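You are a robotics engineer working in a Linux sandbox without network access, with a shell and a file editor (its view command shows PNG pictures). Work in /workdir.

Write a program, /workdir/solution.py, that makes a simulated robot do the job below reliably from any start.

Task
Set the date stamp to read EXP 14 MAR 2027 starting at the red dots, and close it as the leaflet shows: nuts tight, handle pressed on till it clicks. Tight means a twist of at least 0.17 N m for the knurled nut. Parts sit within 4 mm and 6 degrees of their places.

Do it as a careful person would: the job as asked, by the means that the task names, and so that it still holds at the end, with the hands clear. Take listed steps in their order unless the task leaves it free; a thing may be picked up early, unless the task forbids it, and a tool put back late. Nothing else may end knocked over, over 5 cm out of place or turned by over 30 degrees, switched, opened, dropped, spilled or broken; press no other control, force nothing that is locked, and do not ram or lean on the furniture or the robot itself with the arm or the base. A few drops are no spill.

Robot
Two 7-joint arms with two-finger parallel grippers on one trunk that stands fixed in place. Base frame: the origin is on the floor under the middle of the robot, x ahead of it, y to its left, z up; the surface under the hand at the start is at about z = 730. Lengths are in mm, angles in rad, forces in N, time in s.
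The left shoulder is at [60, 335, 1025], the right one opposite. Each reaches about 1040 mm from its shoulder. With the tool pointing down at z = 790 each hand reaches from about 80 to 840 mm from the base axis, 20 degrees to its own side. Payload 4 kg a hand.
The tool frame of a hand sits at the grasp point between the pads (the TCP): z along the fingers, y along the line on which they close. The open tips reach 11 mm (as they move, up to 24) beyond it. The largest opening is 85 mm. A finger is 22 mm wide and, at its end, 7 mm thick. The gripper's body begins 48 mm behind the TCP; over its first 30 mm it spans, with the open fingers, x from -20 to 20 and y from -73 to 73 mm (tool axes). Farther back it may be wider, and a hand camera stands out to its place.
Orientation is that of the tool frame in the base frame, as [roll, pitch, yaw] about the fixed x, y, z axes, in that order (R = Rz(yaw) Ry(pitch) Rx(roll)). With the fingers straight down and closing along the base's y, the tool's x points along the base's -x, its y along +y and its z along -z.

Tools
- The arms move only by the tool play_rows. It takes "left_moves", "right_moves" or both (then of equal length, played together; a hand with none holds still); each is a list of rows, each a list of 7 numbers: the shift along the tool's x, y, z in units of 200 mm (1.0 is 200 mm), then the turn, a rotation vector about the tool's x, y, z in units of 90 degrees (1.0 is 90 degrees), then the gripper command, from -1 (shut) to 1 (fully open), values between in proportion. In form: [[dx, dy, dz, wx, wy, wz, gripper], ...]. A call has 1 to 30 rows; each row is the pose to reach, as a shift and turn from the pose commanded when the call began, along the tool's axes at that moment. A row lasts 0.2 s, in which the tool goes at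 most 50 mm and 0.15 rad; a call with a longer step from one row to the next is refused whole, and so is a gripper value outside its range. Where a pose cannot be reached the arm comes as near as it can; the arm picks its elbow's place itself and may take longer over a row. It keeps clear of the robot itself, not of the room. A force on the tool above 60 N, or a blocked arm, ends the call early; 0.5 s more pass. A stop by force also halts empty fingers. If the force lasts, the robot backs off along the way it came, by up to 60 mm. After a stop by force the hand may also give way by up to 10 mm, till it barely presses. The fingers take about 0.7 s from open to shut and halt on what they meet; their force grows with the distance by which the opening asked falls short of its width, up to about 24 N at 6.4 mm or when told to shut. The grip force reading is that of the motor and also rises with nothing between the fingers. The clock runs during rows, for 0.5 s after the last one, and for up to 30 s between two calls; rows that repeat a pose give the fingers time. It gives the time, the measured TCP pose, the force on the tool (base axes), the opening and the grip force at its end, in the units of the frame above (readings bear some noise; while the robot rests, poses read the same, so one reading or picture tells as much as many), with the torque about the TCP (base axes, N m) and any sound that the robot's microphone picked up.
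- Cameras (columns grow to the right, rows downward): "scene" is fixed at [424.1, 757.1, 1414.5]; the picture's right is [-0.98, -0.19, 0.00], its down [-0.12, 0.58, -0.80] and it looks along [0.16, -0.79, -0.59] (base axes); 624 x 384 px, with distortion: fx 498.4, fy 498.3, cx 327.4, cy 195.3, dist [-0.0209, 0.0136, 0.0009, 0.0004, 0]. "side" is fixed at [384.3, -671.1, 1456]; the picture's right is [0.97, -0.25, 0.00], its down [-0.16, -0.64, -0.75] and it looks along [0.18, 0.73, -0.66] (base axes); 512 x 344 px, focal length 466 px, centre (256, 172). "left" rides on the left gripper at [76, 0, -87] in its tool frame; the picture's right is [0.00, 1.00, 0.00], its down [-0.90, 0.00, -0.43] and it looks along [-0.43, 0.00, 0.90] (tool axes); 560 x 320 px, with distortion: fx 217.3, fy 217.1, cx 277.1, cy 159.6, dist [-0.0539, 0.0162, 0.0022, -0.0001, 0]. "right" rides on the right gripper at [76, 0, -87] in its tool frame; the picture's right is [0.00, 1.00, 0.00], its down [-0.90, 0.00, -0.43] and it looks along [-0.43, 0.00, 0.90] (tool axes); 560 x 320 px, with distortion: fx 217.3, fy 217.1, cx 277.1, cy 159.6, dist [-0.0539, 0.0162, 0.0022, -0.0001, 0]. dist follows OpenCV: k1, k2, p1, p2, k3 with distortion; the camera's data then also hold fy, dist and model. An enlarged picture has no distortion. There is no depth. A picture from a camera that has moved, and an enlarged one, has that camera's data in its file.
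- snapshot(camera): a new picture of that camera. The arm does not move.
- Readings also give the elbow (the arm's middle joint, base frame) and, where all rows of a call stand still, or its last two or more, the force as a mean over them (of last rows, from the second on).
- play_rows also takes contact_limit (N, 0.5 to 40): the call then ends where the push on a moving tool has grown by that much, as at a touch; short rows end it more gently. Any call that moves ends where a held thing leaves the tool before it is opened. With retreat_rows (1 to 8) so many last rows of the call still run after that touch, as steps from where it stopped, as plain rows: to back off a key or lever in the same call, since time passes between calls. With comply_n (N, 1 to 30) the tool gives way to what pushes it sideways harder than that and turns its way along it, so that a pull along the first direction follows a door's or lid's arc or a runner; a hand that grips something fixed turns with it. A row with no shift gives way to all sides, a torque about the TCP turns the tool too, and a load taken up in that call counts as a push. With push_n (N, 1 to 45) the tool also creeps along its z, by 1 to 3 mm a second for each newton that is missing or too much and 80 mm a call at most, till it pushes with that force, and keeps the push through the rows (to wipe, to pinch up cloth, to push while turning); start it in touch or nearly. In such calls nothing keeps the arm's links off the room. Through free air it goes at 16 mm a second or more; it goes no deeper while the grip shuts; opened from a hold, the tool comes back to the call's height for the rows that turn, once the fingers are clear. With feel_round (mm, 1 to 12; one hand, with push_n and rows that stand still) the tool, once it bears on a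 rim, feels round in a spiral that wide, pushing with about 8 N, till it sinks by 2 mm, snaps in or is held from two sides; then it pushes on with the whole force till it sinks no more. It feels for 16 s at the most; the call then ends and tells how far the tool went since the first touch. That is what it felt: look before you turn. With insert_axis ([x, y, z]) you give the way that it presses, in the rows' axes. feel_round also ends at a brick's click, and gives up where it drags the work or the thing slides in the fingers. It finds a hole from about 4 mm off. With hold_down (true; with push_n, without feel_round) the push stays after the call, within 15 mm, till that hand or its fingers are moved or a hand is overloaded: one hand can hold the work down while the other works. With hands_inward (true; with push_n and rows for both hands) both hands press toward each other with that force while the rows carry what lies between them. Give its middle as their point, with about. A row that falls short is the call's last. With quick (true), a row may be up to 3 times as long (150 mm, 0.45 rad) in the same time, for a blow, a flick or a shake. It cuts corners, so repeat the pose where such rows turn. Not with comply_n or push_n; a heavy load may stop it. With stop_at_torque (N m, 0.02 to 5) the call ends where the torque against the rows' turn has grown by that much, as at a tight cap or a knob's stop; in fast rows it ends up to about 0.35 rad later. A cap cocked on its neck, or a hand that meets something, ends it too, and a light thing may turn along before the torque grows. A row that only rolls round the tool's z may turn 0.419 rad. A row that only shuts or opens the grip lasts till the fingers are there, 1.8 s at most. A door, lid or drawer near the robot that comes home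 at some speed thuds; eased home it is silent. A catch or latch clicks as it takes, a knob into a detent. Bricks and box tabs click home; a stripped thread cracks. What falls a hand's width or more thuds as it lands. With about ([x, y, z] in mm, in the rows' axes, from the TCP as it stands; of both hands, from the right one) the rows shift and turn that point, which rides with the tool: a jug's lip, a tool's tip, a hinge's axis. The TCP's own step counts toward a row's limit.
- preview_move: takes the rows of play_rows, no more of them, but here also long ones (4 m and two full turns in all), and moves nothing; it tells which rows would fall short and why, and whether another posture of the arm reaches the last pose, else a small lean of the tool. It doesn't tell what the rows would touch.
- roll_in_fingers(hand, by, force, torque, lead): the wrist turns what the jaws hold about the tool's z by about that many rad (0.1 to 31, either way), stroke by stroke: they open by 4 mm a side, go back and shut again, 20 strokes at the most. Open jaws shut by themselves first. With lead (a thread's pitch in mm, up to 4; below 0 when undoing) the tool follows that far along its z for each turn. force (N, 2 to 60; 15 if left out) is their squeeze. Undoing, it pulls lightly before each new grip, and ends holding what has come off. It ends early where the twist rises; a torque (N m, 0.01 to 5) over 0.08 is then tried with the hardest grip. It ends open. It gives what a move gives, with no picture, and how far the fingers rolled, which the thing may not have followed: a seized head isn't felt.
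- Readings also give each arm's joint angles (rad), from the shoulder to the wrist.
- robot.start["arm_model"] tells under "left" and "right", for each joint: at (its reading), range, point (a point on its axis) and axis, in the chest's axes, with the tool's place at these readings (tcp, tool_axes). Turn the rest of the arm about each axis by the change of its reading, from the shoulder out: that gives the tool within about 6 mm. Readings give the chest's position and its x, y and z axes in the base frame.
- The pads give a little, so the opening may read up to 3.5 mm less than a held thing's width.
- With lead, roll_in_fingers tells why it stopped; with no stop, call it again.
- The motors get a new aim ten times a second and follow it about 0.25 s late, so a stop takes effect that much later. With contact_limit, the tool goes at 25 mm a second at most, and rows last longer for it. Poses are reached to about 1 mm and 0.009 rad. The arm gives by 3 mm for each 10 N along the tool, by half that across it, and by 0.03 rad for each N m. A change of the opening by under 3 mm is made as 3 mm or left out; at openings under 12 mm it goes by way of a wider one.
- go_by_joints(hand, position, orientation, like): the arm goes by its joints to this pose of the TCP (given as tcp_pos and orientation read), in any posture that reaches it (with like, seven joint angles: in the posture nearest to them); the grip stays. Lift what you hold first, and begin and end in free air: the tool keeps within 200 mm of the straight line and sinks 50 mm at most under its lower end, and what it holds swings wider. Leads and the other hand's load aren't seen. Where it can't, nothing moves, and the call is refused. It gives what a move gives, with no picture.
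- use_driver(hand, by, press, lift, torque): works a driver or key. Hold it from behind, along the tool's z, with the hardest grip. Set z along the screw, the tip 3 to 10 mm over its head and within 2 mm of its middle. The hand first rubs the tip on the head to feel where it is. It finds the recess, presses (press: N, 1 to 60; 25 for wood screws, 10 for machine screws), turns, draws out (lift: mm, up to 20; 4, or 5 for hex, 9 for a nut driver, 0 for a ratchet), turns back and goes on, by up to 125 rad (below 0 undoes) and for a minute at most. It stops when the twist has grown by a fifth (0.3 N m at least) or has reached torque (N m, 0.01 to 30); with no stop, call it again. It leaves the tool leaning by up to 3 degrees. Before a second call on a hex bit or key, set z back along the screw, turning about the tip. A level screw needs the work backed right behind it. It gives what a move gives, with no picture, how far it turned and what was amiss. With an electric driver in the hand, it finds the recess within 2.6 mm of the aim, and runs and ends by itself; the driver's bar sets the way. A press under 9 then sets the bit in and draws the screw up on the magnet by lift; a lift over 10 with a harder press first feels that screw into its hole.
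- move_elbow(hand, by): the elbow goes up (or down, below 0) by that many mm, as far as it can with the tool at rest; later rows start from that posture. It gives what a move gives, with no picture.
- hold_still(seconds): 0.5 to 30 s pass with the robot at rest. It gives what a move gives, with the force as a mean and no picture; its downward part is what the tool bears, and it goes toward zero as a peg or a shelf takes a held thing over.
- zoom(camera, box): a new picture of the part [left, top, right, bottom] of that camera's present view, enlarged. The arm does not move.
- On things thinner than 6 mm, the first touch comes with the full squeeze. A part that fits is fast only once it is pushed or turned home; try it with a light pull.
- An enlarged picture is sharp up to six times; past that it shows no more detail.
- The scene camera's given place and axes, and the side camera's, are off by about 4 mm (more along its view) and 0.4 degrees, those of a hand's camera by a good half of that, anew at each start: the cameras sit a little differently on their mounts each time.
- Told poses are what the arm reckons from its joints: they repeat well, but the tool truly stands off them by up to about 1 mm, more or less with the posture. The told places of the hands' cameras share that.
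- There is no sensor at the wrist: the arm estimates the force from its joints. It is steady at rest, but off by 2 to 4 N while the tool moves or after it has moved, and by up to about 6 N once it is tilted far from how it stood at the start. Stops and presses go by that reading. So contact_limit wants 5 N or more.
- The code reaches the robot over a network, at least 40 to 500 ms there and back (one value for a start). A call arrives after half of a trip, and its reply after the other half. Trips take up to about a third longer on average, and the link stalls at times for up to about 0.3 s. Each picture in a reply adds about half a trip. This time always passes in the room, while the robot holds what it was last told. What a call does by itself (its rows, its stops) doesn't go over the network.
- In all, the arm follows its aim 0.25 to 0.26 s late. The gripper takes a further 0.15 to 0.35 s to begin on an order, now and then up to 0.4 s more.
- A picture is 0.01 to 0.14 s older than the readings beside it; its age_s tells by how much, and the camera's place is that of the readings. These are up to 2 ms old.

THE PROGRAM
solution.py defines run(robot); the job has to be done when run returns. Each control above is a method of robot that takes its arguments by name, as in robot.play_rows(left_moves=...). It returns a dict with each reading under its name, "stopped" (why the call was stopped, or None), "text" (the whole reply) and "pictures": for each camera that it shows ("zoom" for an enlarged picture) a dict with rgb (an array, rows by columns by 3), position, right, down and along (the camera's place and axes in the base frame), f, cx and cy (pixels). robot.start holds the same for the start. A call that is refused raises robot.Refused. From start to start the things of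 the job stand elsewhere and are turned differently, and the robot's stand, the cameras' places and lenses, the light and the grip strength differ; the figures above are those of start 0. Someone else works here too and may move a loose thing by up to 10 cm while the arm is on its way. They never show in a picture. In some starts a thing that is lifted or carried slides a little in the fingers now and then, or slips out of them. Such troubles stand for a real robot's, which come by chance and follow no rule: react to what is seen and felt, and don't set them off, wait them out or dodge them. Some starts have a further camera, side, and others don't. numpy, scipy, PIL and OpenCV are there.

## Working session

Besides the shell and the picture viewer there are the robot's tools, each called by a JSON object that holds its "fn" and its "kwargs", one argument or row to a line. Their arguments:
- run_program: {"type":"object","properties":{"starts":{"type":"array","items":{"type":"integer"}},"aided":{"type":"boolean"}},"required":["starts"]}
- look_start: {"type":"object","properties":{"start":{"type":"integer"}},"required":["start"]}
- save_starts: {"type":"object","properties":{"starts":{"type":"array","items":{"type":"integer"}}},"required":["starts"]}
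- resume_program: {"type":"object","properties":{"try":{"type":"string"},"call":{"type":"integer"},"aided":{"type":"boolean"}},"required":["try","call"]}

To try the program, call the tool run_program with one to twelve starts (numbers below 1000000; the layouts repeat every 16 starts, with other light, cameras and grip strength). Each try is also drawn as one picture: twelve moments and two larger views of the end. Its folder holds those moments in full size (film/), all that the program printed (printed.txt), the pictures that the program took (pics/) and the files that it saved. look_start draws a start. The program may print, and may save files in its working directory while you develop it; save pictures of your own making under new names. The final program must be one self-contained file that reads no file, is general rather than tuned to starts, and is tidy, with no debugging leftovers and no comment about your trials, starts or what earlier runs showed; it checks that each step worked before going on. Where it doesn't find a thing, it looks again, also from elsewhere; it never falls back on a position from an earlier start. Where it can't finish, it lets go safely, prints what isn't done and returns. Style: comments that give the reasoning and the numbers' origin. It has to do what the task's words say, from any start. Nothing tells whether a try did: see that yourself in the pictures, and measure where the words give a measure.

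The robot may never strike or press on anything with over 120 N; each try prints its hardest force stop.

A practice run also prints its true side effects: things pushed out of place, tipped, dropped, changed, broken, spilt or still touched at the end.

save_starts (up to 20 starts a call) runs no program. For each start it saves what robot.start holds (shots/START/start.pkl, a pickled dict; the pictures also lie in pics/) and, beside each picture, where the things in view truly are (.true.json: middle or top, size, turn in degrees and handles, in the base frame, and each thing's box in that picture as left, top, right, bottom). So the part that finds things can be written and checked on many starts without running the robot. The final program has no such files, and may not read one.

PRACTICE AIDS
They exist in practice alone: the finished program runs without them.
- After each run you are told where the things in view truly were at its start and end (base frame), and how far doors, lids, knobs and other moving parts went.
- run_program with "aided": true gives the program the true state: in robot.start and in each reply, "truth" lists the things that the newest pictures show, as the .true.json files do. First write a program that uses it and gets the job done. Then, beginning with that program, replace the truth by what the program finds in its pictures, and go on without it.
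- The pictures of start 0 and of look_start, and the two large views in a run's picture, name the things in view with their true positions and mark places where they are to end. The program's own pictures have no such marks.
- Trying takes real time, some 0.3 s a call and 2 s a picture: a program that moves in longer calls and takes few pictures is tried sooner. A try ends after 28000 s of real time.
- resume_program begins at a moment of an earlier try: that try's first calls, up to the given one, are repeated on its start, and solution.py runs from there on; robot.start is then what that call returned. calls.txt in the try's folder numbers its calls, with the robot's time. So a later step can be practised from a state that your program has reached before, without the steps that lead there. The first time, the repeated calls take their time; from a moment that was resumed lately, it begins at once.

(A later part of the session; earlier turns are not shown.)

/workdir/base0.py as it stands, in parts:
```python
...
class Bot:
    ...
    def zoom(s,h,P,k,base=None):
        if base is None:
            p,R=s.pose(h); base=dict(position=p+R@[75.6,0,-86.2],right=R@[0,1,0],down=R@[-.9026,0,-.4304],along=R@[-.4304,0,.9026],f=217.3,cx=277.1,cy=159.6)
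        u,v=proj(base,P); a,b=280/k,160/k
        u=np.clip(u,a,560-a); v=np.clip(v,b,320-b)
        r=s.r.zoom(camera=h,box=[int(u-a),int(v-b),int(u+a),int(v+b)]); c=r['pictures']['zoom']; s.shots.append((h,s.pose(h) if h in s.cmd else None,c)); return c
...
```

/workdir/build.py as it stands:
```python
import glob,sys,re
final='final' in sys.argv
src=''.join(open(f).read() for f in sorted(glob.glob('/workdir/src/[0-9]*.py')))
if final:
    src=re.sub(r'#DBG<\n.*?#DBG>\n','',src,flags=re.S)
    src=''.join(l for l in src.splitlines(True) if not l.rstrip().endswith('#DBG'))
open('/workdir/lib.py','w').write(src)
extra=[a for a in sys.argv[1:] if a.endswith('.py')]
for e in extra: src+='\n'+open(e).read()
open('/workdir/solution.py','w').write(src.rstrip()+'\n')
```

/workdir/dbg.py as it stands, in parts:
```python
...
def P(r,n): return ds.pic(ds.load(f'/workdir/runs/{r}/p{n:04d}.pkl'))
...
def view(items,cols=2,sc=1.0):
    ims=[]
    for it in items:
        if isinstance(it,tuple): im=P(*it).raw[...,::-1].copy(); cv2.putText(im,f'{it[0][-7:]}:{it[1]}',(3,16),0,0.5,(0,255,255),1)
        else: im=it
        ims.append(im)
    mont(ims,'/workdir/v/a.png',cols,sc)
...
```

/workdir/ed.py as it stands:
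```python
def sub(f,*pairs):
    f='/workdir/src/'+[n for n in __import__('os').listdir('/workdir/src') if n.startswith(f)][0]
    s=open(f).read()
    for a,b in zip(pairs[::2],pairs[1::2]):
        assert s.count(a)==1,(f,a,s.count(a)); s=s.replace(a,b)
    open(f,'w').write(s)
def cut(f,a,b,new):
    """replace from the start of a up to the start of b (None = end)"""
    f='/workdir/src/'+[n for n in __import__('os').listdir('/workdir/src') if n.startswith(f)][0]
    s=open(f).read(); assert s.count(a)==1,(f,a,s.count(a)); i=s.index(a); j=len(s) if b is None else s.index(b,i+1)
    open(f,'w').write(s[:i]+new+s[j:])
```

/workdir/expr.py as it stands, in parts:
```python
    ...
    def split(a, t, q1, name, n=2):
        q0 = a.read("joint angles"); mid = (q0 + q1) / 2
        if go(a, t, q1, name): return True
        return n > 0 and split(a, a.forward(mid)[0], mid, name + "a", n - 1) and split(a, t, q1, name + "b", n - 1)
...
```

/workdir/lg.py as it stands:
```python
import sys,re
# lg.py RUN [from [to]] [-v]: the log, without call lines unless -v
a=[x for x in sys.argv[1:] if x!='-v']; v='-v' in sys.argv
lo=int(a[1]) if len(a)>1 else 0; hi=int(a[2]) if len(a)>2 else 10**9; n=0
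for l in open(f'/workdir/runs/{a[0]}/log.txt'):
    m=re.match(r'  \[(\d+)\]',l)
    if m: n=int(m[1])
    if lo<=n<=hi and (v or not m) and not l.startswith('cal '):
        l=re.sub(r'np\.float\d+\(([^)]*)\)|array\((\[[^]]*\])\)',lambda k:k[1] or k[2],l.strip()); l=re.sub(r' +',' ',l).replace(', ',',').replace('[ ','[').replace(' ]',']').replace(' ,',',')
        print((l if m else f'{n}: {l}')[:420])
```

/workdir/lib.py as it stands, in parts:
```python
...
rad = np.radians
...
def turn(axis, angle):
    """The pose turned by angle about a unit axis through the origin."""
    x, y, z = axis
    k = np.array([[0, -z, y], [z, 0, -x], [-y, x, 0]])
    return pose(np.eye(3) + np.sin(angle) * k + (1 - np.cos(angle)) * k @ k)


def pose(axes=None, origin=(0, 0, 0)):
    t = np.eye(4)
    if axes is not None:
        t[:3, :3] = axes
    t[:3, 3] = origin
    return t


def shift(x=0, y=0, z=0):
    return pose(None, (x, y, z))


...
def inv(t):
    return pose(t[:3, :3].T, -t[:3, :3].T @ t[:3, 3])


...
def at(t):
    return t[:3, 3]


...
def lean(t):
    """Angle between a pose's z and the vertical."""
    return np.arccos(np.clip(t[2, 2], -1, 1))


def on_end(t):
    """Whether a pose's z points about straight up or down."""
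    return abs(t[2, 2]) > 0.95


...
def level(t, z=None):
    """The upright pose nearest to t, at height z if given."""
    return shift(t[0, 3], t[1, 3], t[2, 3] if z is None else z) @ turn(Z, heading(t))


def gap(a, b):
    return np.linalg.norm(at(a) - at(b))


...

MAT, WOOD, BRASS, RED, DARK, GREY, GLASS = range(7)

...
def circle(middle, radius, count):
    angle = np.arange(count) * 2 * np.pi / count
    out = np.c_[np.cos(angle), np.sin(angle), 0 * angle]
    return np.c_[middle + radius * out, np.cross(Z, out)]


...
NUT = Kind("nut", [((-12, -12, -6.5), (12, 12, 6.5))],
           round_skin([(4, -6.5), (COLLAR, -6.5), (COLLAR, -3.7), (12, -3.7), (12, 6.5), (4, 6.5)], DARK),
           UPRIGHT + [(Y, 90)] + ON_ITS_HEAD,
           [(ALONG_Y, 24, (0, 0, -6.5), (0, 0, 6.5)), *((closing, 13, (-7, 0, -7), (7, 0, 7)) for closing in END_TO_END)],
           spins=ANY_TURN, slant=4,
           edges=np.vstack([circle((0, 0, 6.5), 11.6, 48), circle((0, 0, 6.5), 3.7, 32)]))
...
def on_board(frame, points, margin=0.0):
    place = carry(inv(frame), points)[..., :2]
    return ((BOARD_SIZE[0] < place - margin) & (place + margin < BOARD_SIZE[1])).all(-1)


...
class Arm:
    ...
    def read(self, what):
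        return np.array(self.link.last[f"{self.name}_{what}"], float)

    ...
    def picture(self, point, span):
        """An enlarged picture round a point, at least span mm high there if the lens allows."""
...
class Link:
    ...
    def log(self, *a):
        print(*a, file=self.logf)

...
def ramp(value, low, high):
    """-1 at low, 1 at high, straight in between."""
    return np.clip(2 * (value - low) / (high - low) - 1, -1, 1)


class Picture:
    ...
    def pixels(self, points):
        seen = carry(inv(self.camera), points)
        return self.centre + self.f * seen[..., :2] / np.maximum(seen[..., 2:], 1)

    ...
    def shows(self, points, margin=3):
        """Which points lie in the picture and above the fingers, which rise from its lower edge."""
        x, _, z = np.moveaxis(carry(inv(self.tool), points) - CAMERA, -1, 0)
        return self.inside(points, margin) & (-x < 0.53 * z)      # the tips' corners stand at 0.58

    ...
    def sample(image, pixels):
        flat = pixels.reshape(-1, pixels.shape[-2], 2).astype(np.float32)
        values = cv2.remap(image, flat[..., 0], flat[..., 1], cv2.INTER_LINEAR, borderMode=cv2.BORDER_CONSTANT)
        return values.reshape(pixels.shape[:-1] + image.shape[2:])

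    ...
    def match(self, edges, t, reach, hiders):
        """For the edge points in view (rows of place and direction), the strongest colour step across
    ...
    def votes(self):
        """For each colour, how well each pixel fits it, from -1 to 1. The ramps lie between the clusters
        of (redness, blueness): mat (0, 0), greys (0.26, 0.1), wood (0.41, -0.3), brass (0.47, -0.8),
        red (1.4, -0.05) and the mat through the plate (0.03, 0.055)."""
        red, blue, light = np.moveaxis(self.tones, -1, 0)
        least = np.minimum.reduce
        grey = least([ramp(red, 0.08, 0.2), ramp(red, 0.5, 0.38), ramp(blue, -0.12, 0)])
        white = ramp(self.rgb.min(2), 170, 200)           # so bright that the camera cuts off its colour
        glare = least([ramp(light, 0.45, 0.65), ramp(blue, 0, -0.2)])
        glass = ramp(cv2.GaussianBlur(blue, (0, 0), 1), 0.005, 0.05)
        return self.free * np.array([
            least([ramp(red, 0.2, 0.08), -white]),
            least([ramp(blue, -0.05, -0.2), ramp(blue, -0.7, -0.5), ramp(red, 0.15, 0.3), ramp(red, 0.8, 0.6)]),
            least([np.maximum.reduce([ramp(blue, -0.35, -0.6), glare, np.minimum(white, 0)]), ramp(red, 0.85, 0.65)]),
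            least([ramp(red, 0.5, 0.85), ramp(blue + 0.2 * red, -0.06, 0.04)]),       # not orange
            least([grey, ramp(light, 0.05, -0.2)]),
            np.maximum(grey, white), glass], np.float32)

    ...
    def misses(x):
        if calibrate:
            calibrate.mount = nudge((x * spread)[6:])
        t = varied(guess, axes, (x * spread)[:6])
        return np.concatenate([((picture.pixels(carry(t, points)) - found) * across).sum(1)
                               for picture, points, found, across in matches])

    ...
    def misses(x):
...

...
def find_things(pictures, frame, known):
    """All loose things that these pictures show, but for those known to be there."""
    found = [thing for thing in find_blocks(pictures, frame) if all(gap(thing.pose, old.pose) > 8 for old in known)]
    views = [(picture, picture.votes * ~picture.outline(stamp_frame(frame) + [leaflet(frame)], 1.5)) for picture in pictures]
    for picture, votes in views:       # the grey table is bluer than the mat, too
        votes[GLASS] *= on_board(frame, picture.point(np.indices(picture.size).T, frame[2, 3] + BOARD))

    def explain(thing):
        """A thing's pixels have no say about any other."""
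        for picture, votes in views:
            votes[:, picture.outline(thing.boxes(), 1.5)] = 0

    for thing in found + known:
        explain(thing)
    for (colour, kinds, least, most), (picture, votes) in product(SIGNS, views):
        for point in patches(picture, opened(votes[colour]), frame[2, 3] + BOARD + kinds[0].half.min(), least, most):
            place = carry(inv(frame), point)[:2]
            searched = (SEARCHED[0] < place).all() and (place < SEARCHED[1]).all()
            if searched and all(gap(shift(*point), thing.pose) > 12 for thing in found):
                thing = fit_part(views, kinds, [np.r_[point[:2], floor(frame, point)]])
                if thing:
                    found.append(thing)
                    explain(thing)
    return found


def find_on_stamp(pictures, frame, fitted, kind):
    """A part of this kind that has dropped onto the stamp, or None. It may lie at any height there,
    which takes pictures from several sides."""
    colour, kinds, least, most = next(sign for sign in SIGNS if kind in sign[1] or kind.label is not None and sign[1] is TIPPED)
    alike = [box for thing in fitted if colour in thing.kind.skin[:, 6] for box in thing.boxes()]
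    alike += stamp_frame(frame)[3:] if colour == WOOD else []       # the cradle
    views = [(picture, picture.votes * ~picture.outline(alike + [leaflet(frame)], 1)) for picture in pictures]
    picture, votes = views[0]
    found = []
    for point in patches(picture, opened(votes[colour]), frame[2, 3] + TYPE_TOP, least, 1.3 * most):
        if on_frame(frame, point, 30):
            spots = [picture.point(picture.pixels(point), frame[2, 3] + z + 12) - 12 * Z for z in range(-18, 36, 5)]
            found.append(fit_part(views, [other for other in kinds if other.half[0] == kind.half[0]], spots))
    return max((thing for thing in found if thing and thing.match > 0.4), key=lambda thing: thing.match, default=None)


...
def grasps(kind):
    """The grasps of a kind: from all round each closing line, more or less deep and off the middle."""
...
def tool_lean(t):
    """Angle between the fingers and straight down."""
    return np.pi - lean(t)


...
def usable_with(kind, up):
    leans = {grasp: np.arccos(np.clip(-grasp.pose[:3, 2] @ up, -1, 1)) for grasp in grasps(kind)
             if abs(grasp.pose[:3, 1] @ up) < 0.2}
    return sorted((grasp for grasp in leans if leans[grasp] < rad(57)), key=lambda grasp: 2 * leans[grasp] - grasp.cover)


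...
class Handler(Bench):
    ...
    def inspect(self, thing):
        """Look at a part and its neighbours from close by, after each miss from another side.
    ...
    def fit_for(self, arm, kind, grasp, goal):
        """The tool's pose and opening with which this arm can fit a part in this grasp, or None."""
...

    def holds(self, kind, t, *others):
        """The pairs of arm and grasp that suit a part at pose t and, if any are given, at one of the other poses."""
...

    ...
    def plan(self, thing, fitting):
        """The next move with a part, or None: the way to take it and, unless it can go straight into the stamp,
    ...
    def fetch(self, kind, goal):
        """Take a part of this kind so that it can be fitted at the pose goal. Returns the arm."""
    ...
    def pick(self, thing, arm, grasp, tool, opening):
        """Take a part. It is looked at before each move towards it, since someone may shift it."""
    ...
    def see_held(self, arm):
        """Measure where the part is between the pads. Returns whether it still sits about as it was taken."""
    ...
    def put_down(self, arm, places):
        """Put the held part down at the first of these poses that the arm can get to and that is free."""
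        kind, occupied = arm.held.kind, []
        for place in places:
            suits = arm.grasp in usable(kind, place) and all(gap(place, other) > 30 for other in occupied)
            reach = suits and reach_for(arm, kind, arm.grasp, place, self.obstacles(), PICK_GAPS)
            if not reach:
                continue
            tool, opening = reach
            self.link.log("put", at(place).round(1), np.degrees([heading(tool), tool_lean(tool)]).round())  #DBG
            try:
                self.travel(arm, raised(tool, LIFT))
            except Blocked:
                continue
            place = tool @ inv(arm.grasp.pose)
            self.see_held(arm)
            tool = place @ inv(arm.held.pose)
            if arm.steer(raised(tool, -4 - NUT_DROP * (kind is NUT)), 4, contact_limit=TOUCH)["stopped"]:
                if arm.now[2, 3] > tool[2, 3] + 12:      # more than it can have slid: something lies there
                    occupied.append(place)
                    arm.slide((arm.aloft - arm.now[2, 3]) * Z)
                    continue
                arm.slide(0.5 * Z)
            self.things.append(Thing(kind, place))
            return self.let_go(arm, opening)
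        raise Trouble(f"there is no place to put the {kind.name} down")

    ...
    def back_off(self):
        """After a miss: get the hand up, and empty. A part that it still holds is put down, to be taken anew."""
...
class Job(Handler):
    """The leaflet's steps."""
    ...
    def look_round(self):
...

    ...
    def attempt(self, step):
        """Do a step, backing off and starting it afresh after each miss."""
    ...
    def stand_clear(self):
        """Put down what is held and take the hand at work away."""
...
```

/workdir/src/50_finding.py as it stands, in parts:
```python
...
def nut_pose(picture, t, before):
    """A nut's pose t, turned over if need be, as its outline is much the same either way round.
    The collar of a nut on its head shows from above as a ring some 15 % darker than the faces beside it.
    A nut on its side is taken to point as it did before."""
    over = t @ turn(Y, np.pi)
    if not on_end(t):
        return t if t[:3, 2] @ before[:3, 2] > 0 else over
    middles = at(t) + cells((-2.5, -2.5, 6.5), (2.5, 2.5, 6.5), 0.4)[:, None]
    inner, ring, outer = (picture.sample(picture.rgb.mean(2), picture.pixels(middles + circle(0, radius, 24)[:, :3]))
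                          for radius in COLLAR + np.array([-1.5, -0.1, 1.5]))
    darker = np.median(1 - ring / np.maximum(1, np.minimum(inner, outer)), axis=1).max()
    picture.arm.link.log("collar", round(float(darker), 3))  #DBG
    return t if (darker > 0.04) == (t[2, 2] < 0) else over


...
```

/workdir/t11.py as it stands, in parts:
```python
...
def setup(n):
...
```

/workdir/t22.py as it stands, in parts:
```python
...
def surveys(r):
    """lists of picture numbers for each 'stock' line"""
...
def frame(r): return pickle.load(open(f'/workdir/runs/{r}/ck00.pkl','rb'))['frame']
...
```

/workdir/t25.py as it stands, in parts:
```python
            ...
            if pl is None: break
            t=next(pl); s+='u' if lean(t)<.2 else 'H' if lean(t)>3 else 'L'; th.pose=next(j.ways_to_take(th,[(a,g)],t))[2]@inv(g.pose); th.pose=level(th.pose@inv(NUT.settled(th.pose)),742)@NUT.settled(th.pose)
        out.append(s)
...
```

View /workdir/v/a.png

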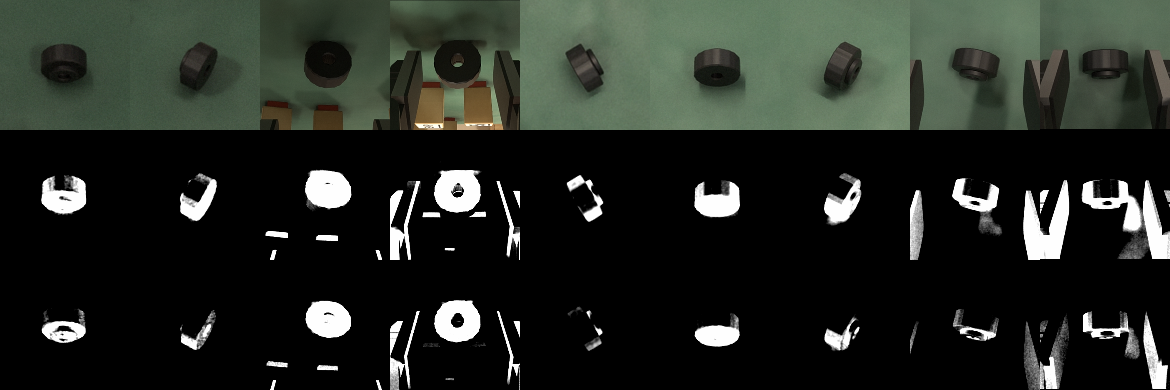

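```bash
cd /workdir && cat all22.sh; cat t22.py | head -40; cat > e10.py <<'E'
from ed import *
sub('40','''            least([grey, ramp(light, 0.05, -0.2)]),
''','''            np.maximum(least([grey, ramp(light, 0.05, -0.2)]), black),
''','''        glare = least''','''        black = least([ramp(light, -1, -1.3), ramp(red, 0.6, 0.45)])      # darker than shadows, whatever it mirrors
        glare = least''')
E
python3 e10.py; python3 build.py
```

```text
R=$(cd runs; for r in 018_* 019_* 02[0-9]_*; do [ -f $r/ck00.pkl ] && echo $r; done)
echo $R | tr ' ' '\n' | grep -E "${1:-.}" | OMP_NUM_THREADS=1 OPENBLAS_NUM_THREADS=1 xargs -P2 -n3 python3 t22.py
from dbg import *
import time,sys,re,json,pickle
NM={'expiry':'EXP','march':'MAR','may':'MAY','zero':'0','one':'1','two':'2','three':'3','four':'4','five':'5','seven':'7','wedge':'wedge','nut':'nut','handle':'handle','plate':'plate'}
def name(t): return ([NM[n] for n in NM if n in t['name'].split()]+[None])[0]
def truth(n):
    T={}
    for cam in ('scene','side','left','right'):
        for t in json.load(open(f'/workdir/shots/{n%16}/pics/000_{cam}.true.json'))['things']: T[(t['name'],tuple(t['centre']))]=t
    return [t for t in T.values() if name(t)]
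def surveys(r):
    """lists of picture numbers for each 'stock' line"""
    out=[];cur=[]
    for l in open(f'/workdir/runs/{r}/log.txt'):
        m=re.match(r'  \[(\d+)\] picture',l)
        if m: cur.append(int(m[1]))
        elif l.startswith('stock'): out.append(cur); cur=[]
        elif not l.startswith('  ['): cur=[]
    return out
def frame(r): return pickle.load(open(f'/workdir/runs/{r}/ck00.pkl','rb'))['frame']
def check(r,pics):
    F=frame(r); S=[P(r,n) for n in pics]; t0=time.time()
    TH=find_things(S,F,[]); T=truth(int(r.split('start')[1])); ok=[]; bad=[]
    for th in TH:
        t=min(T,key=lambda t:np.linalg.norm(at(th.pose)[:2]-t['centre'][:2])); d=at(th.pose)-t['centre']
        if th.kind is PLATE: d[2]+=8
        dy=np.degrees(wrap(heading(th.pose)-rad(t['yaw']))); 
        if th.kind in(PLATE,WEDGE): dy=(dy+90)%180-90
        if th.kind in(NUT,HANDLE): dy=0
        good=name(t)==th.kind.name and np.linalg.norm(d)<8 and abs(dy)<5 and abs(np.degrees(lean(th.pose))-t['tilt'])<3
        if good or np.linalg.norm(d)<20: t['seen']=1
        if good: ok.append(th)
        elif th.kind.name not in('3','5','MAY'): bad.append(f"{th.kind.name}{at(th.pose).round().astype(int).tolist()}/{np.degrees(lean(th.pose)):.0f}:{th.match:.2f}"+(f"~{name(t)}{d.round().astype(int).tolist()}{dy:.0f}" if np.linalg.norm(d)<40 else ''))
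    low=lambda f:' '.join(f'{t.kind.name}:{t.match:.2f}' for t in sorted([t for t in ok if f(t)],key=lambda t:t.match)[:2])
    print(r[4:],len(S),f'{time.time()-t0:.0f}s',low(lambda t:t.kind.label is not None),low(lambda t:t.kind.label is None),'MISS',*[name(t) for t in T if 'seen' not in t],'| BAD',*bad,flush=True)
if __name__=='__main__':
    for r in sys.argv[1:]: check(r,surveys(r)[0])
```

```bash
cd /workdir && sh all22.sh '^02[058]' | cut -c1-170
```

```text
start33 14 7s 3:0.97 2:0.98 wedge:0.78 handle:0.80 MISS | BAD nut[457, 11, 743]/90:0.49
start20 15 10s MAR:0.99 EXP:0.99 wedge:0.78 handle:0.81 MISS | BAD nut[170, -20, 738]/0:1.00 nut[125, 36, 738]/0:1.00 nut[174, -139, 750]/180:1.00 nut[148, -114, 738]/0:1
start23 15 11s 2:0.92 3:0.92 wedge:0.74 handle:0.78 MISS | BAD
start34 15 15s 3:0.92 EXP:0.92 nut:0.80 handle:0.81 MISS | BAD 2[721, 313, 759]/0:0.87~2[1, -24, 14]1 wedge[495, -219, 745]/0:0.93~wedge[-1, 0, -11]-1 nut[463, -18, 743]/
start30 15 7s 7:0.98 4:0.98 wedge:0.48 nut:0.80 MISS | BAD
start37 14 8s EXP:0.96 2:0.96 nut:0.79 handle:0.82 MISS | BAD wedge[496, -266, 745]/0:0.87~wedge[-1, 0, -11]0
start40 14 8s EXP:0.97 MAY:0.98 wedge:0.82 nut:0.83 MISS | BAD tipped block[703, -367, 738]/90:0.65~4[1, 1, 1]34
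start43 14 9s 4:0.99 1:0.99 handle:0.81 nut:0.91 MISS | BAD wedge[879, -81, 746]/0:0.70~wedge[1, -1, -10]-1
start44 15 9s 2:0.97 EXP:0.98 handle:0.59 wedge:0.87 MISS | BAD nut[161, -115, 737]/0:0.85 nut[289, 8, 737]/0:0.94 nut[228, -5, 737]/180:1.00 nut[258, 7, 737]/0:1.00
start41 15 12s 3:0.97 2:0.98 wedge:0.25 handle:0.81 MISS | BAD
start45 14 7s MAY:0.93 1:0.94 handle:0.81 wedge:0.82 MISS | BAD
start42 15 7s MAY:0.98 MAR:0.99 wedge:0.79 handle:0.82 MISS | BAD nut[460, -13, 737]/0:0.43 nut[918, 365, 737]/180:0.25
start48 15 9s MAY:0.96 1:0.96 wedge:0.79 handle:0.79 MISS | BAD nut[459, -12, 737]/0:0.52 nut[904, 362, 737]/0:0.27
start51 15 8s 1:0.95 2:0.95 plate:0.76 wedge:0.80 MISS | BAD nut[225, 0, 737]/0:1.00 nut[239, 151, 737]/0:0.94 nut[239, -25, 737]/0:0.87
start52 15 8s 5:0.98 4:0.98 handle:0.81 wedge:0.85 MISS | BAD nut[216, 31, 737]/0:1.00
start49 15 11s 3:0.96 EXP:0.96 handle:0.79 wedge:0.80 MISS | BAD
start53 15 10s 3:0.97 MAY:0.97 nut:0.81 wedge:0.83 MISS | BAD nut[457, -49, 738]/0:0.90
start50 15 8s 4:0.95 MAY:0.96 handle:0.81 nut:0.84 MISS | BAD 2[722, 312, 760]/0:0.89~2[2, -25, 15]0 wedge[495, -219, 745]/0:0.95~wedge[-1, 0, -11]-1 nut[458, -19, 738]/0
start60 14 9s 2:0.96 1:0.97 handle:0.58 wedge:0.85 MISS | BAD nut[249, -83, 737]/0:0.24 nut[245, 1, 737]/0:1.00 nut[282, 11, 737]/0:1.00
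start56 15 15s EXP:0.97 MAY:0.98 handle:0.83 nut:0.84 MISS | BAD nut[458, -50, 737]/0:0.74 tipped block[701, -367, 738]/90:0.56~4[-1, 1, 1]34
start61 14 8s 3:0.94 1:0.95 handle:0.82 plate:0.83 MISS | BAD
start57 15 7s 3:0.97 2:0.98 wedge:0.30 handle:0.79 MISS | BAD
start62 15 7s 1:0.95 EXP:0.95 wedge:0.45 nut:0.78 MISS MAR | BAD MAR[650, 99, 760]/0:0.97
start58 15 6s 3:0.96 MAY:0.97 wedge:0.63 nut:0.81 MISS | BAD nut[455, -18, 738]/0:0.30
```

```bash
cd /workdir && cat > e11.py <<'E'
from ed import *
sub('40','''            np.maximum(least([grey, ramp(light, 0.05, -0.2)]), black),
            np.maximum(grey, white), glass], np.float32)''','''            dark, np.maximum(dark, black), np.maximum(grey, white), glass], np.float32)''',
'''        black = least([ramp(light, -1, -1.3), ramp(red, 0.6, 0.45)])      # darker than shadows, whatever it mirrors
''','''        dark = least([grey, ramp(light, 0.05, -0.2)])
        black = least([ramp(light, -1, -1.3), ramp(red, 0.6, 0.45)])      # darker than shadows, whatever it mirrors
''')
sub('20','MAT, WOOD, BRASS, RED, DARK, GREY, GLASS = range(7)','MAT, WOOD, BRASS, RED, DARK, BLACK, GREY, GLASS = range(8)',
'(12, 6.5), (4, 6.5)], DARK)','(12, 6.5), (4, 6.5)], BLACK)')
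sub('50','''if colour in thing.kind.skin[:, 6] for''','''if thing.kind is kind or colour in thing.kind.skin[:, 6] for''')
E
python3 e11.py; python3 build.py; sh all22.sh '^02[058]' | grep -E "BAD ." | cut -d' ' -f1,8- | cut -c1-150
```

```text
start33 MISS | BAD nut[457, 11, 743]/90:0.49
start20 MISS | BAD nut[170, -20, 738]/0:1.00 nut[125, 36, 738]/0:1.00 nut[174, -139, 750]/180:1.00 nut[148, -114, 738]/0:1.00
start34 MISS | BAD 2[721, 313, 759]/0:0.87~2[1, -24, 14]1 wedge[495, -219, 745]/0:0.93~wedge[-1, 0, -11]-1 nut[463, -18, 743]/90:0.39 tipped block[719
start37 MISS | BAD wedge[496, -266, 745]/0:0.87~wedge[-1, 0, -11]0
start40 MISS | BAD tipped block[703, -367, 738]/90:0.65~4[1, 1, 1]34
start43 MISS | BAD wedge[879, -81, 746]/0:0.70~wedge[1, -1, -10]-1
start44 MISS | BAD nut[161, -115, 737]/0:0.85 nut[289, 8, 737]/0:0.94 nut[228, -5, 737]/180:1.00 nut[258, 7, 737]/0:1.00
start42 MISS | BAD nut[460, -13, 737]/0:0.43 nut[918, 365, 737]/180:0.25
start48 MISS | BAD nut[459, -12, 737]/0:0.52
start51 MISS | BAD nut[225, 0, 737]/0:1.00 nut[239, 151, 737]/0:0.94 nut[239, -25, 737]/0:0.87
start52 MISS | BAD nut[216, 31, 737]/0:1.00
start50 MISS | BAD 2[722, 312, 760]/0:0.89~2[2, -25, 15]0 wedge[495, -219, 745]/0:0.95~wedge[-1, 0, -11]-1 nut[458, -19, 738]/0:0.38 tipped block[720,
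start53 MISS | BAD nut[457, -49, 738]/0:0.90
start60 MISS | BAD nut[249, -83, 737]/0:0.24 nut[245, 1, 737]/0:1.00 nut[282, 11, 737]/0:1.00
start56 MISS | BAD nut[458, -50, 737]/0:0.74 tipped block[701, -367, 738]/90:0.56~4[-1, 1, 1]34
start62 MISS MAR | BAD MAR[650, 99, 760]/0:0.97
start58 MISS | BAD nut[455, -18, 738]/0:0.30
```

```bash
cd /workdir && cat src_025/[0-9]*.py > lib.py && sh all22.sh '^02[058].*start(33|20|44|48|51|52|53|60|58)' | grep -E "BAD ." | cut -d' ' -f1,8- | cut -c1-150; python3 build.py; cat > /tmp/v.py <<'E'
import sys; sys.path.insert(0,'/workdir')
from dbg import *
from t22 import surveys
ims=[]
for r,c in (('020_start20',(170,-20,738)),('025_start53',(457,-49,738)),('025_start60',(245,1,738))):
    for n in surveys(r)[0]:
        p=P(r,n)
        if p.shows(np.array([c],float),20).all():
            im=p.raw[...,::-1].copy(); cv2.circle(im,tuple(p.pixels(np.array(c,float)).astype(int).tolist()),14,(0,255,255),1); ims.append(im); break
view(ims,3,0.7)
E
python3 /tmp/v.py
```

```text
start20 MISS | BAD nut[170, -34, 738]/0:0.99 nut[167, -139, 738]/0:1.00
start48 MISS | BAD nut[459, -12, 737]/0:0.51 nut[904, 362, 737]/0:0.27
start51 MISS | BAD nut[143, -8, 737]/0:1.00 nut[239, 149, 737]/0:0.92 nut[173, 2, 737]/0:1.00
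start44 MISS | BAD nut[174, -135, 737]/0:0.99 nut[289, 7, 737]/0:0.93
start52 MISS | BAD nut[209, 33, 737]/0:0.98
start53 MISS | BAD nut[456, -48, 738]/0:0.89
start58 MISS | BAD nut[455, -19, 738]/0:0.28
start60 MISS | BAD nut[271, -70, 737]/0:0.20 nut[251, 0, 737]/0:0.99
```

View /workdir/v/a.png

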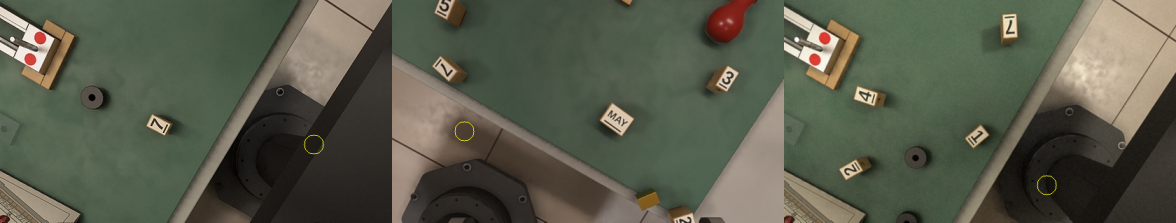

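```bash
cd /workdir && cat > e12.py <<'E'
from ed import *
sub('50','''                if thing:
                    found.append(thing)
''','''                # the robot's dark foot shows beyond the table's edge, but a nut has something lighter all round it
                if thing and (colour != DARK or on_board(frame, point) or picture.sample(
                        picture.votes[BLACK], picture.pixels(circle(at(thing.pose), 19, 24)[:, :3])).mean() < -0.7):
                    found.append(thing)
''')
E
python3 e12.py; python3 build.py; sh all22.sh '^02[058]' | grep -E "nut\[|MISS [^|]" | cut -d' ' -f1,8- | cut -c1-150
```

```text
start20 MISS | BAD nut[174, -139, 750]/180:1.00
start62 MISS MAR | BAD MAR[650, 99, 760]/0:0.97
```

```bash
cd /workdir && cat > expn.py <<'E'
def run(robot):
    job = Job(robot); L = job.link.log
    job.look_round()
    def truth(tag):
        r = robot.zoom(camera="scene", box=[0, 0, 624, 384]); job.link.calls += 1
        T = r.get("truth", []); T = T.get("things") if isinstance(T, dict) else T
        print(tag, [(np.round(t["centre"]).tolist(), t.get("tilt")) for t in T if "nut" in t["name"]])
    goal = job.frame @ shift(-94, 0, 33)
    fitting = [(a, g) for a, g in job.holds(NUT, goal) if g.fits and job.fit_for(a, NUT, g, goal)]
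    try:
        thing = job.inspect(job.choose(NUT))
        other = [t for t in job.things if t.kind is NUT and t is not thing][0]
        choose = job.choose
        def mine(kind):
            keep = [t for t in job.things if t.kind is NUT and gap(t.pose, other.pose) < 15]
            for t in keep: job.misses.append(t.pose); job.misses.append(t.pose)
            return choose(kind)
        job.choose = mine
        thing.pose = thing.pose @ turn(Y, np.pi)
        for k in range(4):
            way, places = job.plan(thing, fitting)
            job.pick(thing, *way); job.put_down(way[0], places)
            believed = lean(job.things[-1].pose)
            thing = job.inspect(job.things[-1])
            if on_end(thing.pose) and believed < 0.3: break
            if on_end(thing.pose): thing.pose = level(thing.pose) @ turn(Y, np.pi)
    except Trouble as e:
        print("TROUBLE", e); job.back_off()
    truth("flipped"); L("== now flipped", job.link.calls)
    job.attempt(lambda: job.fetch(NUT, goal))
    job.back_off(); job.stand_clear(); truth("end")
E
python3 build.py expn.py
```

```text
(no output)
```

{"fn": "run_program", "kwargs": {
  "starts": [5,3,13,22],
  "aided": true
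}}

```text
start 5: the program ran to its end; ended at 406 s after 193 calls; force stops 0; side effects: none; picture: runs/029_start5/film.png
truly, at the start (base frame, mm): expiry type block middle [605.0, 16.0, 758.0], turned -95.0 degrees; figure one type block middle [717.0, 120.0, 758.0], turned 144.0 degrees; figure four type block middle [651.0, -42.0, 758.0], turned -161.0 degrees; march type block middle [608.0, 208.0, 758.0], turned 74.0 degrees; figure two type block middle [498.0, -310.0, 758.0], turned -131.0 degrees; figure zero type block middle [715.0, -179.0, 758.0], turned -107.0 degrees; figure two type block middle [628.0, 67.0, 758.0], turned 89.0 degrees; figure seven type block middle [512.0, -15.0, 758.0], turned 167.0 degrees; brass wedge middle [497.0, -266.0, 756.0], turned 54.0 degrees; clear back plate middle [790.0, -25.0, 755.0], turned -90.0 degrees; knurled nut middle [725.0, 274.0, 748.0], turned 64.0 degrees; knurled nut middle [736.0, 173.0, 748.0], turned 25.0 degrees; stamp handle middle [711.0, -234.0, 757.0], turned 71.0 degrees; may type block middle [555.0, -190.0, 758.0], turned -95.0 degrees; figure three type block middle [645.0, -265.0, 758.0], turned -90.0 degrees; figure five type block middle [565.0, 10.0, 758.0], turned -87.0 degrees
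truly, at the end (base frame, mm): expiry type block middle [605.0, 16.0, 758.0], turned -95.0 degrees; figure one type block middle [717.0, 120.0, 758.0], turned 144.0 degrees; figure four type block middle [651.0, -42.0, 758.0], turned -161.0 degrees; march type block middle [608.0, 208.0, 758.0], turned 74.0 degrees; figure two type block middle [498.0, -310.0, 758.0], turned -131.0 degrees; figure zero type block middle [715.0, -179.0, 758.0], turned -107.0 degrees; figure two type block middle [628.0, 67.0, 758.0], turned 90.0 degrees; figure seven type block middle [512.0, -15.0, 758.0], turned 167.0 degrees; brass wedge middle [497.0, -266.0, 756.0], turned 54.0 degrees; clear back plate middle [790.0, -25.0, 755.0], turned -90.0 degrees; knurled nut middle [725.0, 274.0, 748.0], turned 64.0 degrees; knurled nut middle [574.0, -64.0, 748.0], turned -19.0 degrees; stamp handle middle [711.0, -234.0, 757.0], turned 71.0 degrees
flipped [([725.0, 274.0, 748.0], 0), ([538.0, 95.0, 748.0], 180)]
end [([725.0, 274.0, 748.0], 0), ([574.0, -64.0, 748.0], 0)]

start 3: the program ran to its end; ended at 347 s after 167 calls; force stops 0; side effects: none; picture: runs/029_start3/film.png
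truly, at the start (base frame, mm): expiry type block middle [729.0, 51.0, 758.0], turned 104.0 degrees; figure one type block middle [282.0, -59.0, 758.0], turned 49.0 degrees; figure four type block middle [437.0, -98.0, 758.0], turned -46.0 degrees; march type block middle [327.0, -146.0, 758.0], turned -154.0 degrees; figure two type block middle [696.0, -10.0, 758.0], turned -46.0 degrees; figure zero type block middle [633.0, -17.0, 758.0], turned 145.0 degrees; figure two type block middle [437.0, 32.0, 758.0], turned 137.0 degrees; figure seven type block middle [608.0, -140.0, 758.0], turned -121.0 degrees; brass wedge middle [640.0, -82.0, 756.0], turned -54.0 degrees; clear back plate middle [598.0, 123.0, 755.0], turned 171.0 degrees; knurled nut middle [327.0, 168.0, 748.0], turned 86.0 degrees; knurled nut middle [397.0, 56.0, 748.0], turned 75.0 degrees; stamp handle middle [755.0, 144.0, 757.0], turned 87.0 degrees; leaflet middle [575.0, 284.0, 875.0], turned 0.0 degrees; green work board middle [575.0, 120.0, 740.0], turned 0.0 degrees; stamp frame middle [575.0, 45.0, 772.0], turned 0.0 degrees
truly, at the end (base frame, mm): expiry type block middle [729.0, 51.0, 758.0], turned 104.0 degrees; figure one type block middle [282.0, -59.0, 758.0], turned 49.0 degrees; figure four type block middle [437.0, -98.0, 758.0], turned -46.0 degrees; march type block middle [327.0, -146.0, 758.0], turned -154.0 degrees; figure two type block middle [696.0, -10.0, 758.0], turned -46.0 degrees; figure zero type block middle [633.0, -17.0, 758.0], turned 145.0 degrees; figure two type block middle [437.0, 32.0, 758.0], turned 137.0 degrees; figure seven type block middle [608.0, -140.0, 758.0], turned -121.0 degrees; brass wedge middle [640.0, -82.0, 756.0], turned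 -54.0 degrees; clear back plate middle [598.0, 123.0, 755.0], turned 171.0 degrees; knurled nut middle [334.0, 125.0, 748.0], turned 52.0 degrees; knurled nut middle [417.0, 123.0, 754.0], turned 90.0 degrees; stamp handle middle [755.0, 144.0, 757.0], turned 87.0 degrees; leaflet middle [575.0, 284.0, 875.0], turned 0.0 degrees; door lever middle [-12.0, 572.0, 1021.0], turned to -0.0 degrees (shut 0.0, open 40.0)
truly, parts that move: door lever turns from 0 (shut) to 40 (open) degrees: -0 at the start, -0 to -0 on the way, -0 at the end
flipped []
Setback: the nut cannot be taken where it is.
end [([334.0, 125.0, 748.0], 0), ([417.0, 123.0, 754.0], 90)]

start 13: the program crashed; ended at 205 s after 98 calls; force stops 0; side effects: none; picture: runs/029_start13/film.png
truly, at the start (base frame, mm): expiry type block middle [597.0, 27.0, 758.0], turned 9.0 degrees; figure one type block middle [724.0, 136.0, 758.0], turned -80.0 degrees; figure four type block middle [542.0, -133.0, 758.0], turned 76.0 degrees; march type block middle [707.0, 175.0, 758.0], turned 100.0 degrees; figure two type block middle [692.0, -259.0, 758.0], turned -99.0 degrees; figure zero type block middle [511.0, -222.0, 758.0], turned 174.0 degrees; figure two type block middle [567.0, -53.0, 758.0], turned 37.0 degrees; figure seven type block middle [632.0, -180.0, 758.0], turned -110.0 degrees; brass wedge middle [569.0, 119.0, 756.0], turned 168.0 degrees; clear back plate middle [799.0, -266.0, 755.0], turned -89.0 degrees; knurled nut middle [761.0, 177.0, 748.0], turned 133.0 degrees; knurled nut middle [788.0, 96.0, 748.0], turned 110.0 degrees; stamp handle middle [738.0, -299.0, 757.0], turned 156.0 degrees; may type block middle [555.0, -290.0, 758.0], turned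 -95.0 degrees; figure three type block middle [645.0, -365.0, 758.0], turned -90.0 degrees; figure five type block middle [565.0, -90.0, 758.0], turned -87.0 degrees
truly, at the end (base frame, mm): expiry type block middle [597.0, 27.0, 758.0], turned 9.0 degrees; figure one type block middle [724.0, 136.0, 758.0], turned -80.0 degrees; figure four type block middle [542.0, -133.0, 758.0], turned 76.0 degrees; march type block middle [707.0, 175.0, 758.0], turned 100.0 degrees; figure two type block middle [692.0, -259.0, 758.0], turned -99.0 degrees; figure zero type block middle [511.0, -222.0, 758.0], turned 174.0 degrees; figure two type block middle [567.0, -53.0, 758.0], turned 37.0 degrees; figure seven type block middle [632.0, -180.0, 758.0], turned -110.0 degrees; brass wedge middle [569.0, 119.0, 756.0], turned 168.0 degrees; clear back plate middle [799.0, -266.0, 755.0], turned -89.0 degrees; knurled nut middle [761.0, 177.0, 748.0], turned 133.0 degrees; knurled nut middle [537.0, 0.0, 754.0], turned -179.0 degrees; stamp handle middle [738.0, -299.0, 757.0], turned 156.0 degrees; figure five type block middle [565.0, -90.0, 758.0], turned -87.0 degrees; may type block middle [555.0, -290.0, 758.0], turned -95.0 degrees; stamp frame middle [695.0, -125.0, 772.0], turned -90.0 degrees
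Traceback (most recent call last):
  File "solution.py", line 2010, in run
    way, places = job.plan(thing, fitting)
    ^^^^^^^^^^^
TypeError: cannot unpack non-iterable NoneType object

start 22: the program ran to its end; ended at 507 s after 208 calls; force stops 0; side effects: none; picture: runs/029_start22/film.png
truly, at the start (base frame, mm): expiry type block middle [641.0, -48.0, 758.0], turned -38.0 degrees; figure one type block middle [640.0, 173.0, 758.0], turned -131.0 degrees; figure four type block middle [650.0, 77.0, 758.0], turned -167.0 degrees; march type block middle [581.0, 46.0, 758.0], turned 112.0 degrees; figure two type block middle [654.0, -118.0, 758.0], turned -148.0 degrees; figure zero type block middle [628.0, 38.0, 758.0], turned 9.0 degrees; figure two type block middle [743.0, 205.0, 758.0], turned -81.0 degrees; figure seven type block middle [523.0, 255.0, 758.0], turned -156.0 degrees; brass wedge middle [640.0, -204.0, 756.0], turned -40.0 degrees; clear back plate middle [790.0, 75.0, 755.0], turned -90.0 degrees; knurled nut middle [754.0, 354.0, 748.0], turned -104.0 degrees; knurled nut middle [790.0, 306.0, 748.0], turned 74.0 degrees; stamp handle middle [706.0, -172.0, 757.0], turned -99.0 degrees; may type block middle [555.0, -90.0, 758.0], turned -95.0 degrees; figure three type block middle [645.0, -165.0, 758.0], turned -90.0 degrees; figure five type block middle [565.0, 110.0, 758.0], turned -87.0 degrees
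truly, at the end (base frame, mm): expiry type block middle [641.0, -48.0, 758.0], turned -38.0 degrees; figure one type block middle [640.0, 173.0, 758.0], turned -131.0 degrees; figure four type block middle [650.0, 77.0, 758.0], turned -167.0 degrees; march type block middle [534.0, -8.0, 758.0], turned -90.0 degrees; figure two type block middle [654.0, -118.0, 758.0], turned -148.0 degrees; figure zero type block middle [628.0, 38.0, 758.0], turned 9.0 degrees; figure two type block middle [743.0, 205.0, 758.0], turned -81.0 degrees; figure seven type block middle [523.0, 255.0, 758.0], turned -156.0 degrees; brass wedge middle [640.0, -204.0, 756.0], turned -40.0 degrees; clear back plate middle [790.0, 75.0, 755.0], turned -90.0 degrees; knurled nut middle [754.0, 354.0, 748.0], turned -104.0 degrees; knurled nut middle [533.0, 55.0, 748.0], turned 53.0 degrees; stamp handle middle [706.0, -172.0, 757.0], turned -99.0 degrees
TROUBLE the nut is not between the pads as it should be
flipped [([754.0, 354.0, 748.0], 0), ([526.0, -17.0, 748.0], 180)]
end [([754.0, 354.0, 748.0], 0), ([533.0, 55.0, 748.0], 0)]
```

```bash
cd /workdir && python3 build.py && for s in 3 13 22; do echo "== $s"; python3 lg.py 029_start$s 60 | grep -vE "stock|frame" | cut -c1-130 | head -34; done
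```

```text
== 3
72: collar -0.003
72: pick nut right [397.9 55.9 750.] [390.1 66.9 769.2] [-54. 55.] 40.0 [-13.4 0. -19.2] 0.44
77: seen ([0.81,-0.9,0.],6.93,0.96)
80: seen ([0.1,-0.21,0.],-1.51,0.98)
84: put [435.3 125.5 763.] [180. 35.]
86: held ([2.93,-0.05,0.],[0.,0.,0.],1.0)
96: views ([434.,122.,753.3],90,0.88) ([434.,122.,753.3],90,0.88) ([434.,122.,753.3],90,0.88)
96: flat [434.4 121.1 755.5]
96: pick nut left [434.4 121.1 755.5] [446.5 121.6 772.7] [2. 35.] 40.0 [17.2 0. 12.] 0.8
100: seen ([0.45,1.31,0.],-1.4,0.98)
103: seen ([2.41,0.48,0.],-0.29,0.8)
107: put [355.2 85.6 757.5] [-150. 55.]
110: held ([0.21,-0.34,0.],[0.,0.,0.],0.61)
116: collar 0.206
116: == now flipped 117
119: collar 0.228
119: pick nut right [352.6 83.9 750.] [360.4 73. 769.2] [126. 55.] 40.0 [-13.4 0. -19.2] 0.44
122: seen ([0.13,-0.84,0.],0.32,0.95)
125: seen ([-0.31,-0.14,0.],8.28,0.98)
128: put [415.3 125.5 763.] [180. 35.]
132: held ([-0.17,-0.35,0.],[0.,0.,0.],0.96)
141: views ([419.1,123.6,751.5],90,0.73) ([418.9,121.9,754.2],90,0.68) ([419.,123.6,751.3],90,0.74)
141: MISSED the nut cannot be taken where it is
151: collar 0.002
151: pick nut right [328. 168.8 750.] [328. 168.8 771.] [94. 0.] 40.0 [-0. 0. 21.] 0.9
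153: seen ([-0.34,0.2,0.],-0.0,0.85)
156: seen ([-0.02,0.32,0.],-3.29,0.79)
159: put [335.3 125.6 750.] [60. 0.]
161: held ([0.07,-0.21,0.],[0.,0.,0.],1.0)
== 13
70: collar 0.001
70: pick nut left [787.3 96.2 749.3] [777.7 98.4 770.5] [-13. 45.] 40.0 [-9.9 0. -21.2] 0.54
74: seen ([1.45,-0.54,0.],0.53,1.0)
77: seen ([-2.18,1.3,0.],-0.13,1.0)
81: put [534.8 14.7 762.3] [90. 45.]
85: held ([-15.74,-1.07,0.],[0.,0.,0.],0.72)
98: views ([5.373e+02,5.000e-01,7.534e+02],90,0.88) ([5.374e+02,5.000e-01,7.534e+02],90,0.88) ([5.374e+02,5.000e-01,7.534e+02],90,
98: flat [537.2 0.9 754.8]
== 22
72: collar -0.001
72: pick nut left [791.4 305.3 750.1] [778.1 302.8 769.3] [11. 55.] 40.0 [-13.4 0. -19.2] 0.44
75: seen ([0.71,0.54,0.],-0.62,0.97)
78: seen ([-1.89,1.24,0.],2.25,0.99)
82: put [535.3 -26.7 763.1] [90. 35.]
86: held ([-5.1,0.89,-0.],[0.,0.,0.],0.95)
97: views ([533.8,-31.7,752.9],90,0.86) ([533.8,-31.8,752.9],90,0.86) ([533.8,-31.7,752.9],90,0.86)
97: flat [533.5 -30.7 755.6]
97: pick nut right [533.5 -30.7 755.6] [535.3 -42.6 772.8] [-82. 35.] 40.0 [17.2 0. 12.] 0.8
101: seen ([-1.09,-1.41,0.],-0.27,0.97)
104: seen ([0.48,-1.99,0.],-9.91,0.67)
108: == now flipped 109
119: collar 0.209
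119: pick nut left [525.5 -18.6 750.1] [517.6 -12.5 771.3] [-37. 45.] 40.0 [-9.9 0. -21.2] 0.54
122: seen ([1.31,0.53,0.],0.18,0.98)
125: seen ([-1.,0.44,0.],-0.82,0.97)
128: put [534.1 173.3 763.1] [90. 45.]
132: held ([-7.53,0.66,0.],[0.,0.,0.],0.93)
145: views ([530.8,163.2,753.6],90,0.76) ([530.8,163.2,753.6],90,0.76) ([530.5,162.4,752.9],90,0.74)
145: flat [530.9 163.8 755.6]
147: pick MAR left [581.9 45.3 760.1] [581.9 45.3 789.1] [-68. 0.] 38.0 [-0. 0. 29.] 1.0
150: seen ([-0.22,-0.68,0.],0.0,0.99)
153: seen ([0.09,-0.43,0.],-0.15,0.98)
157: put [535.1 -6.7 760.1] [90. 0.]
159: held ([-0.06,0.31,0.],[0.,0.,0.],0.97)
171: views ([530.7,163.2,753.5],90,0.74) ([530.7,163.1,753.5],90,0.74) ([530.7,163.2,753.5],90,0.74)
171: flat [530.5 163.8 755.6]
171: pick nut left [530.5 163.8 755.6] [532.7 152. 772.8] [-80. 35.] 40.0 [17.2 0. 12.] 0.8
174: seen ([0.2,-2.9,0.],-4.73,0.93)
177: seen ([-0.41,-1.64,0.],-2.63,0.92)
181: put [534.8 53.3 757.6] [0. 55.]
184: held ([1.7,0.42,0.],[0.,0.,0.],0.52)
191: collar -0.002
191: pick nut left [540.5 55.6 750.1] [540.5 55.6 771.1] [-30. 0.] 40.0 [-0. 0. 21.] 0.9
```

```bash
cd /workdir && cat > e13.py <<'E'
from ed import *
sub('60','''    leans = {grasp: np.arccos(np.clip(-grasp.pose[:3, 2] @ up, -1, 1)) for grasp in grasps(kind)
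''','''    ups = np.array([up, np.multiply(up, (-1, -1, 1)) if kind is NUT else up])      # a nut may as well lie rolled over
    leans = {grasp: np.arccos(np.clip(-ups @ grasp.pose[:3, 2], -1, 1).max()) for grasp in grasps(kind)
''')
sub('80','''            self.see_held(arm)
            tool = place @ inv(arm.held.pose)
''','''            if lean(place) < 0.2:         # a lying part is seen at too flat an angle to tell how it has slid
                self.see_held(arm)
                tool = place @ inv(arm.held.pose)
''')
E
python3 e13.py; python3 build.py;  python3 t25.py 0 3 13 | grep -v '^\['; cat > /tmp/p.py <<'E'
import sys; sys.path.insert(0,'/workdir')
from t11 import *
for n,p,yaw in ((13,(537.2,.9),-179),(3,(419,123.6),90)):
  for yw in (0,90,180,270):
    j=setup(n); th=min((t for t in j.things if t.kind is NUT),key=lambda t:np.linalg.norm(at(t.pose)[:2]-((788,96) if n==13 else (397,56))))
    goal=j.frame@shift(-94,0,33); fitting=[(a,g) for a,g in j.holds(NUT,goal) if g.fits and j.fit_for(a,NUT,g,goal)]
    th.pose=shift(*p,742)@turn(Z,rad(yw))@NUT.rests[1]; m=j.plan(th,fitting)
    print(n,yw,m and (round(np.degrees(tool_lean(m[0][2]))),round(np.degrees(lean(next(m[1]))))))
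E
python3 /tmp/p.py
```

```text
0 45L45u0 12L0 12L45u0 35u0 12L45u0 45L0 12L0 12L45u0 35u0 12L45u0 3 s
3 45L35u0 0L0 0L0 0L0 35u0 45L45u0 0L0 0L0 0L0 35u0 11 s
13 45L35u0 0L0 35u0 35u0 0L0 45L35u0 12L0 45u0 35u0 12L35u0 3 s
13 0 (0, 90)
13 90 (0, 90)
13 180 (35, 0)
13 270 (0, 90)
3 0 (35, 0)
3 90 (0, 90)
3 180 (35, 0)
3 270 (35, 0)
```

```bash
cd /workdir && sed -i 's/    over = t @ turn(Y, np.pi)/    over = t @ turn(X, np.pi)/' src/50_finding.py && python3 build.py && sed -i 's/; th.pose=level(th.pose@inv(NUT.settled/; th.pose=th.pose@turn(Z,np.pi*(th.pose[2,0]>0.5)); th.pose=level(th.pose@inv(NUT.settled/' t25.py && python3 t25.py 0 3 13 | grep -v '^\['
```

```text
0 45L45u0 12L45u0 12L45u0 35u0 12L45u0 45L45u0 12L45u0 12L45u0 35u0 12L45u0 4 s
3 45L35u0 0L35u0 0L35u0 0L35u0 35u0 45L45u0 0L45u0 0L45u0 0L45u0 35u0 13 s
13 45L35u0 0L35u0 35u0 35u0 0L35u0 45L35u0 12L35u0 45u0 35u0 12L35u0 4 s
```

```bash
cd /workdir && cat > /tmp/s.py <<'E'
import glob,re
for f in sorted(glob.glob('/workdir/runs/02[05]*/log.txt')+glob.glob('/workdir/runs/01[789]*/log.txt')):
    cur=None; L=open(f).read().split('\n'); k=0; picks=0
    for i,l in enumerate(L):
        if l.startswith('pick '): cur=l.split()[1]; k=0; picks+=1
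        if l.startswith('  [') and 'picture' not in l: k+=1
        if 'held thing left' in l:
            m=re.match(r'  \[(\d+)\] \S+ (\S+).* p\[(.*?)\]',l); print(f.split('/')[-2][1:].replace('_start','/'),cur,m[2][:4],k,[round(float(x)) for x in m[3].split(',')],'thud' if 'thud' in l else '',end=' | ')
E
python3 /tmp/s.py
```

```text
19/25 2 play 6 [707, 234, 833]  | 20/23 handle go_b 10 [703, -225, 973] thud | 20/30 2 go_b 7 [575, 9, 836]  | 20/30 nut go_b 7 [732, 176, 836]  | 20/33 wedge play 7 [693, -4, 831]  | 20/34 nut go_b 83 [556, -12, 840]  | 20/34 nut go_b 84 [556, -13, 838]  | 20/41 7 go_b 9 [671, 226, 878] thud | 20/41 tipped go_b 8 [705, 216, 845]  | 20/43 1 go_b 7 [348, 99, 857]  | 25/49 0 go_b 8 [652, 26, 841]  | 25/49 2 go_b 13 [555, 7, 988] thud | 25/56 nut go_b 7 [757, 260, 870]  | 25/57 handle play 5 [770, -103, 789]  | 
```

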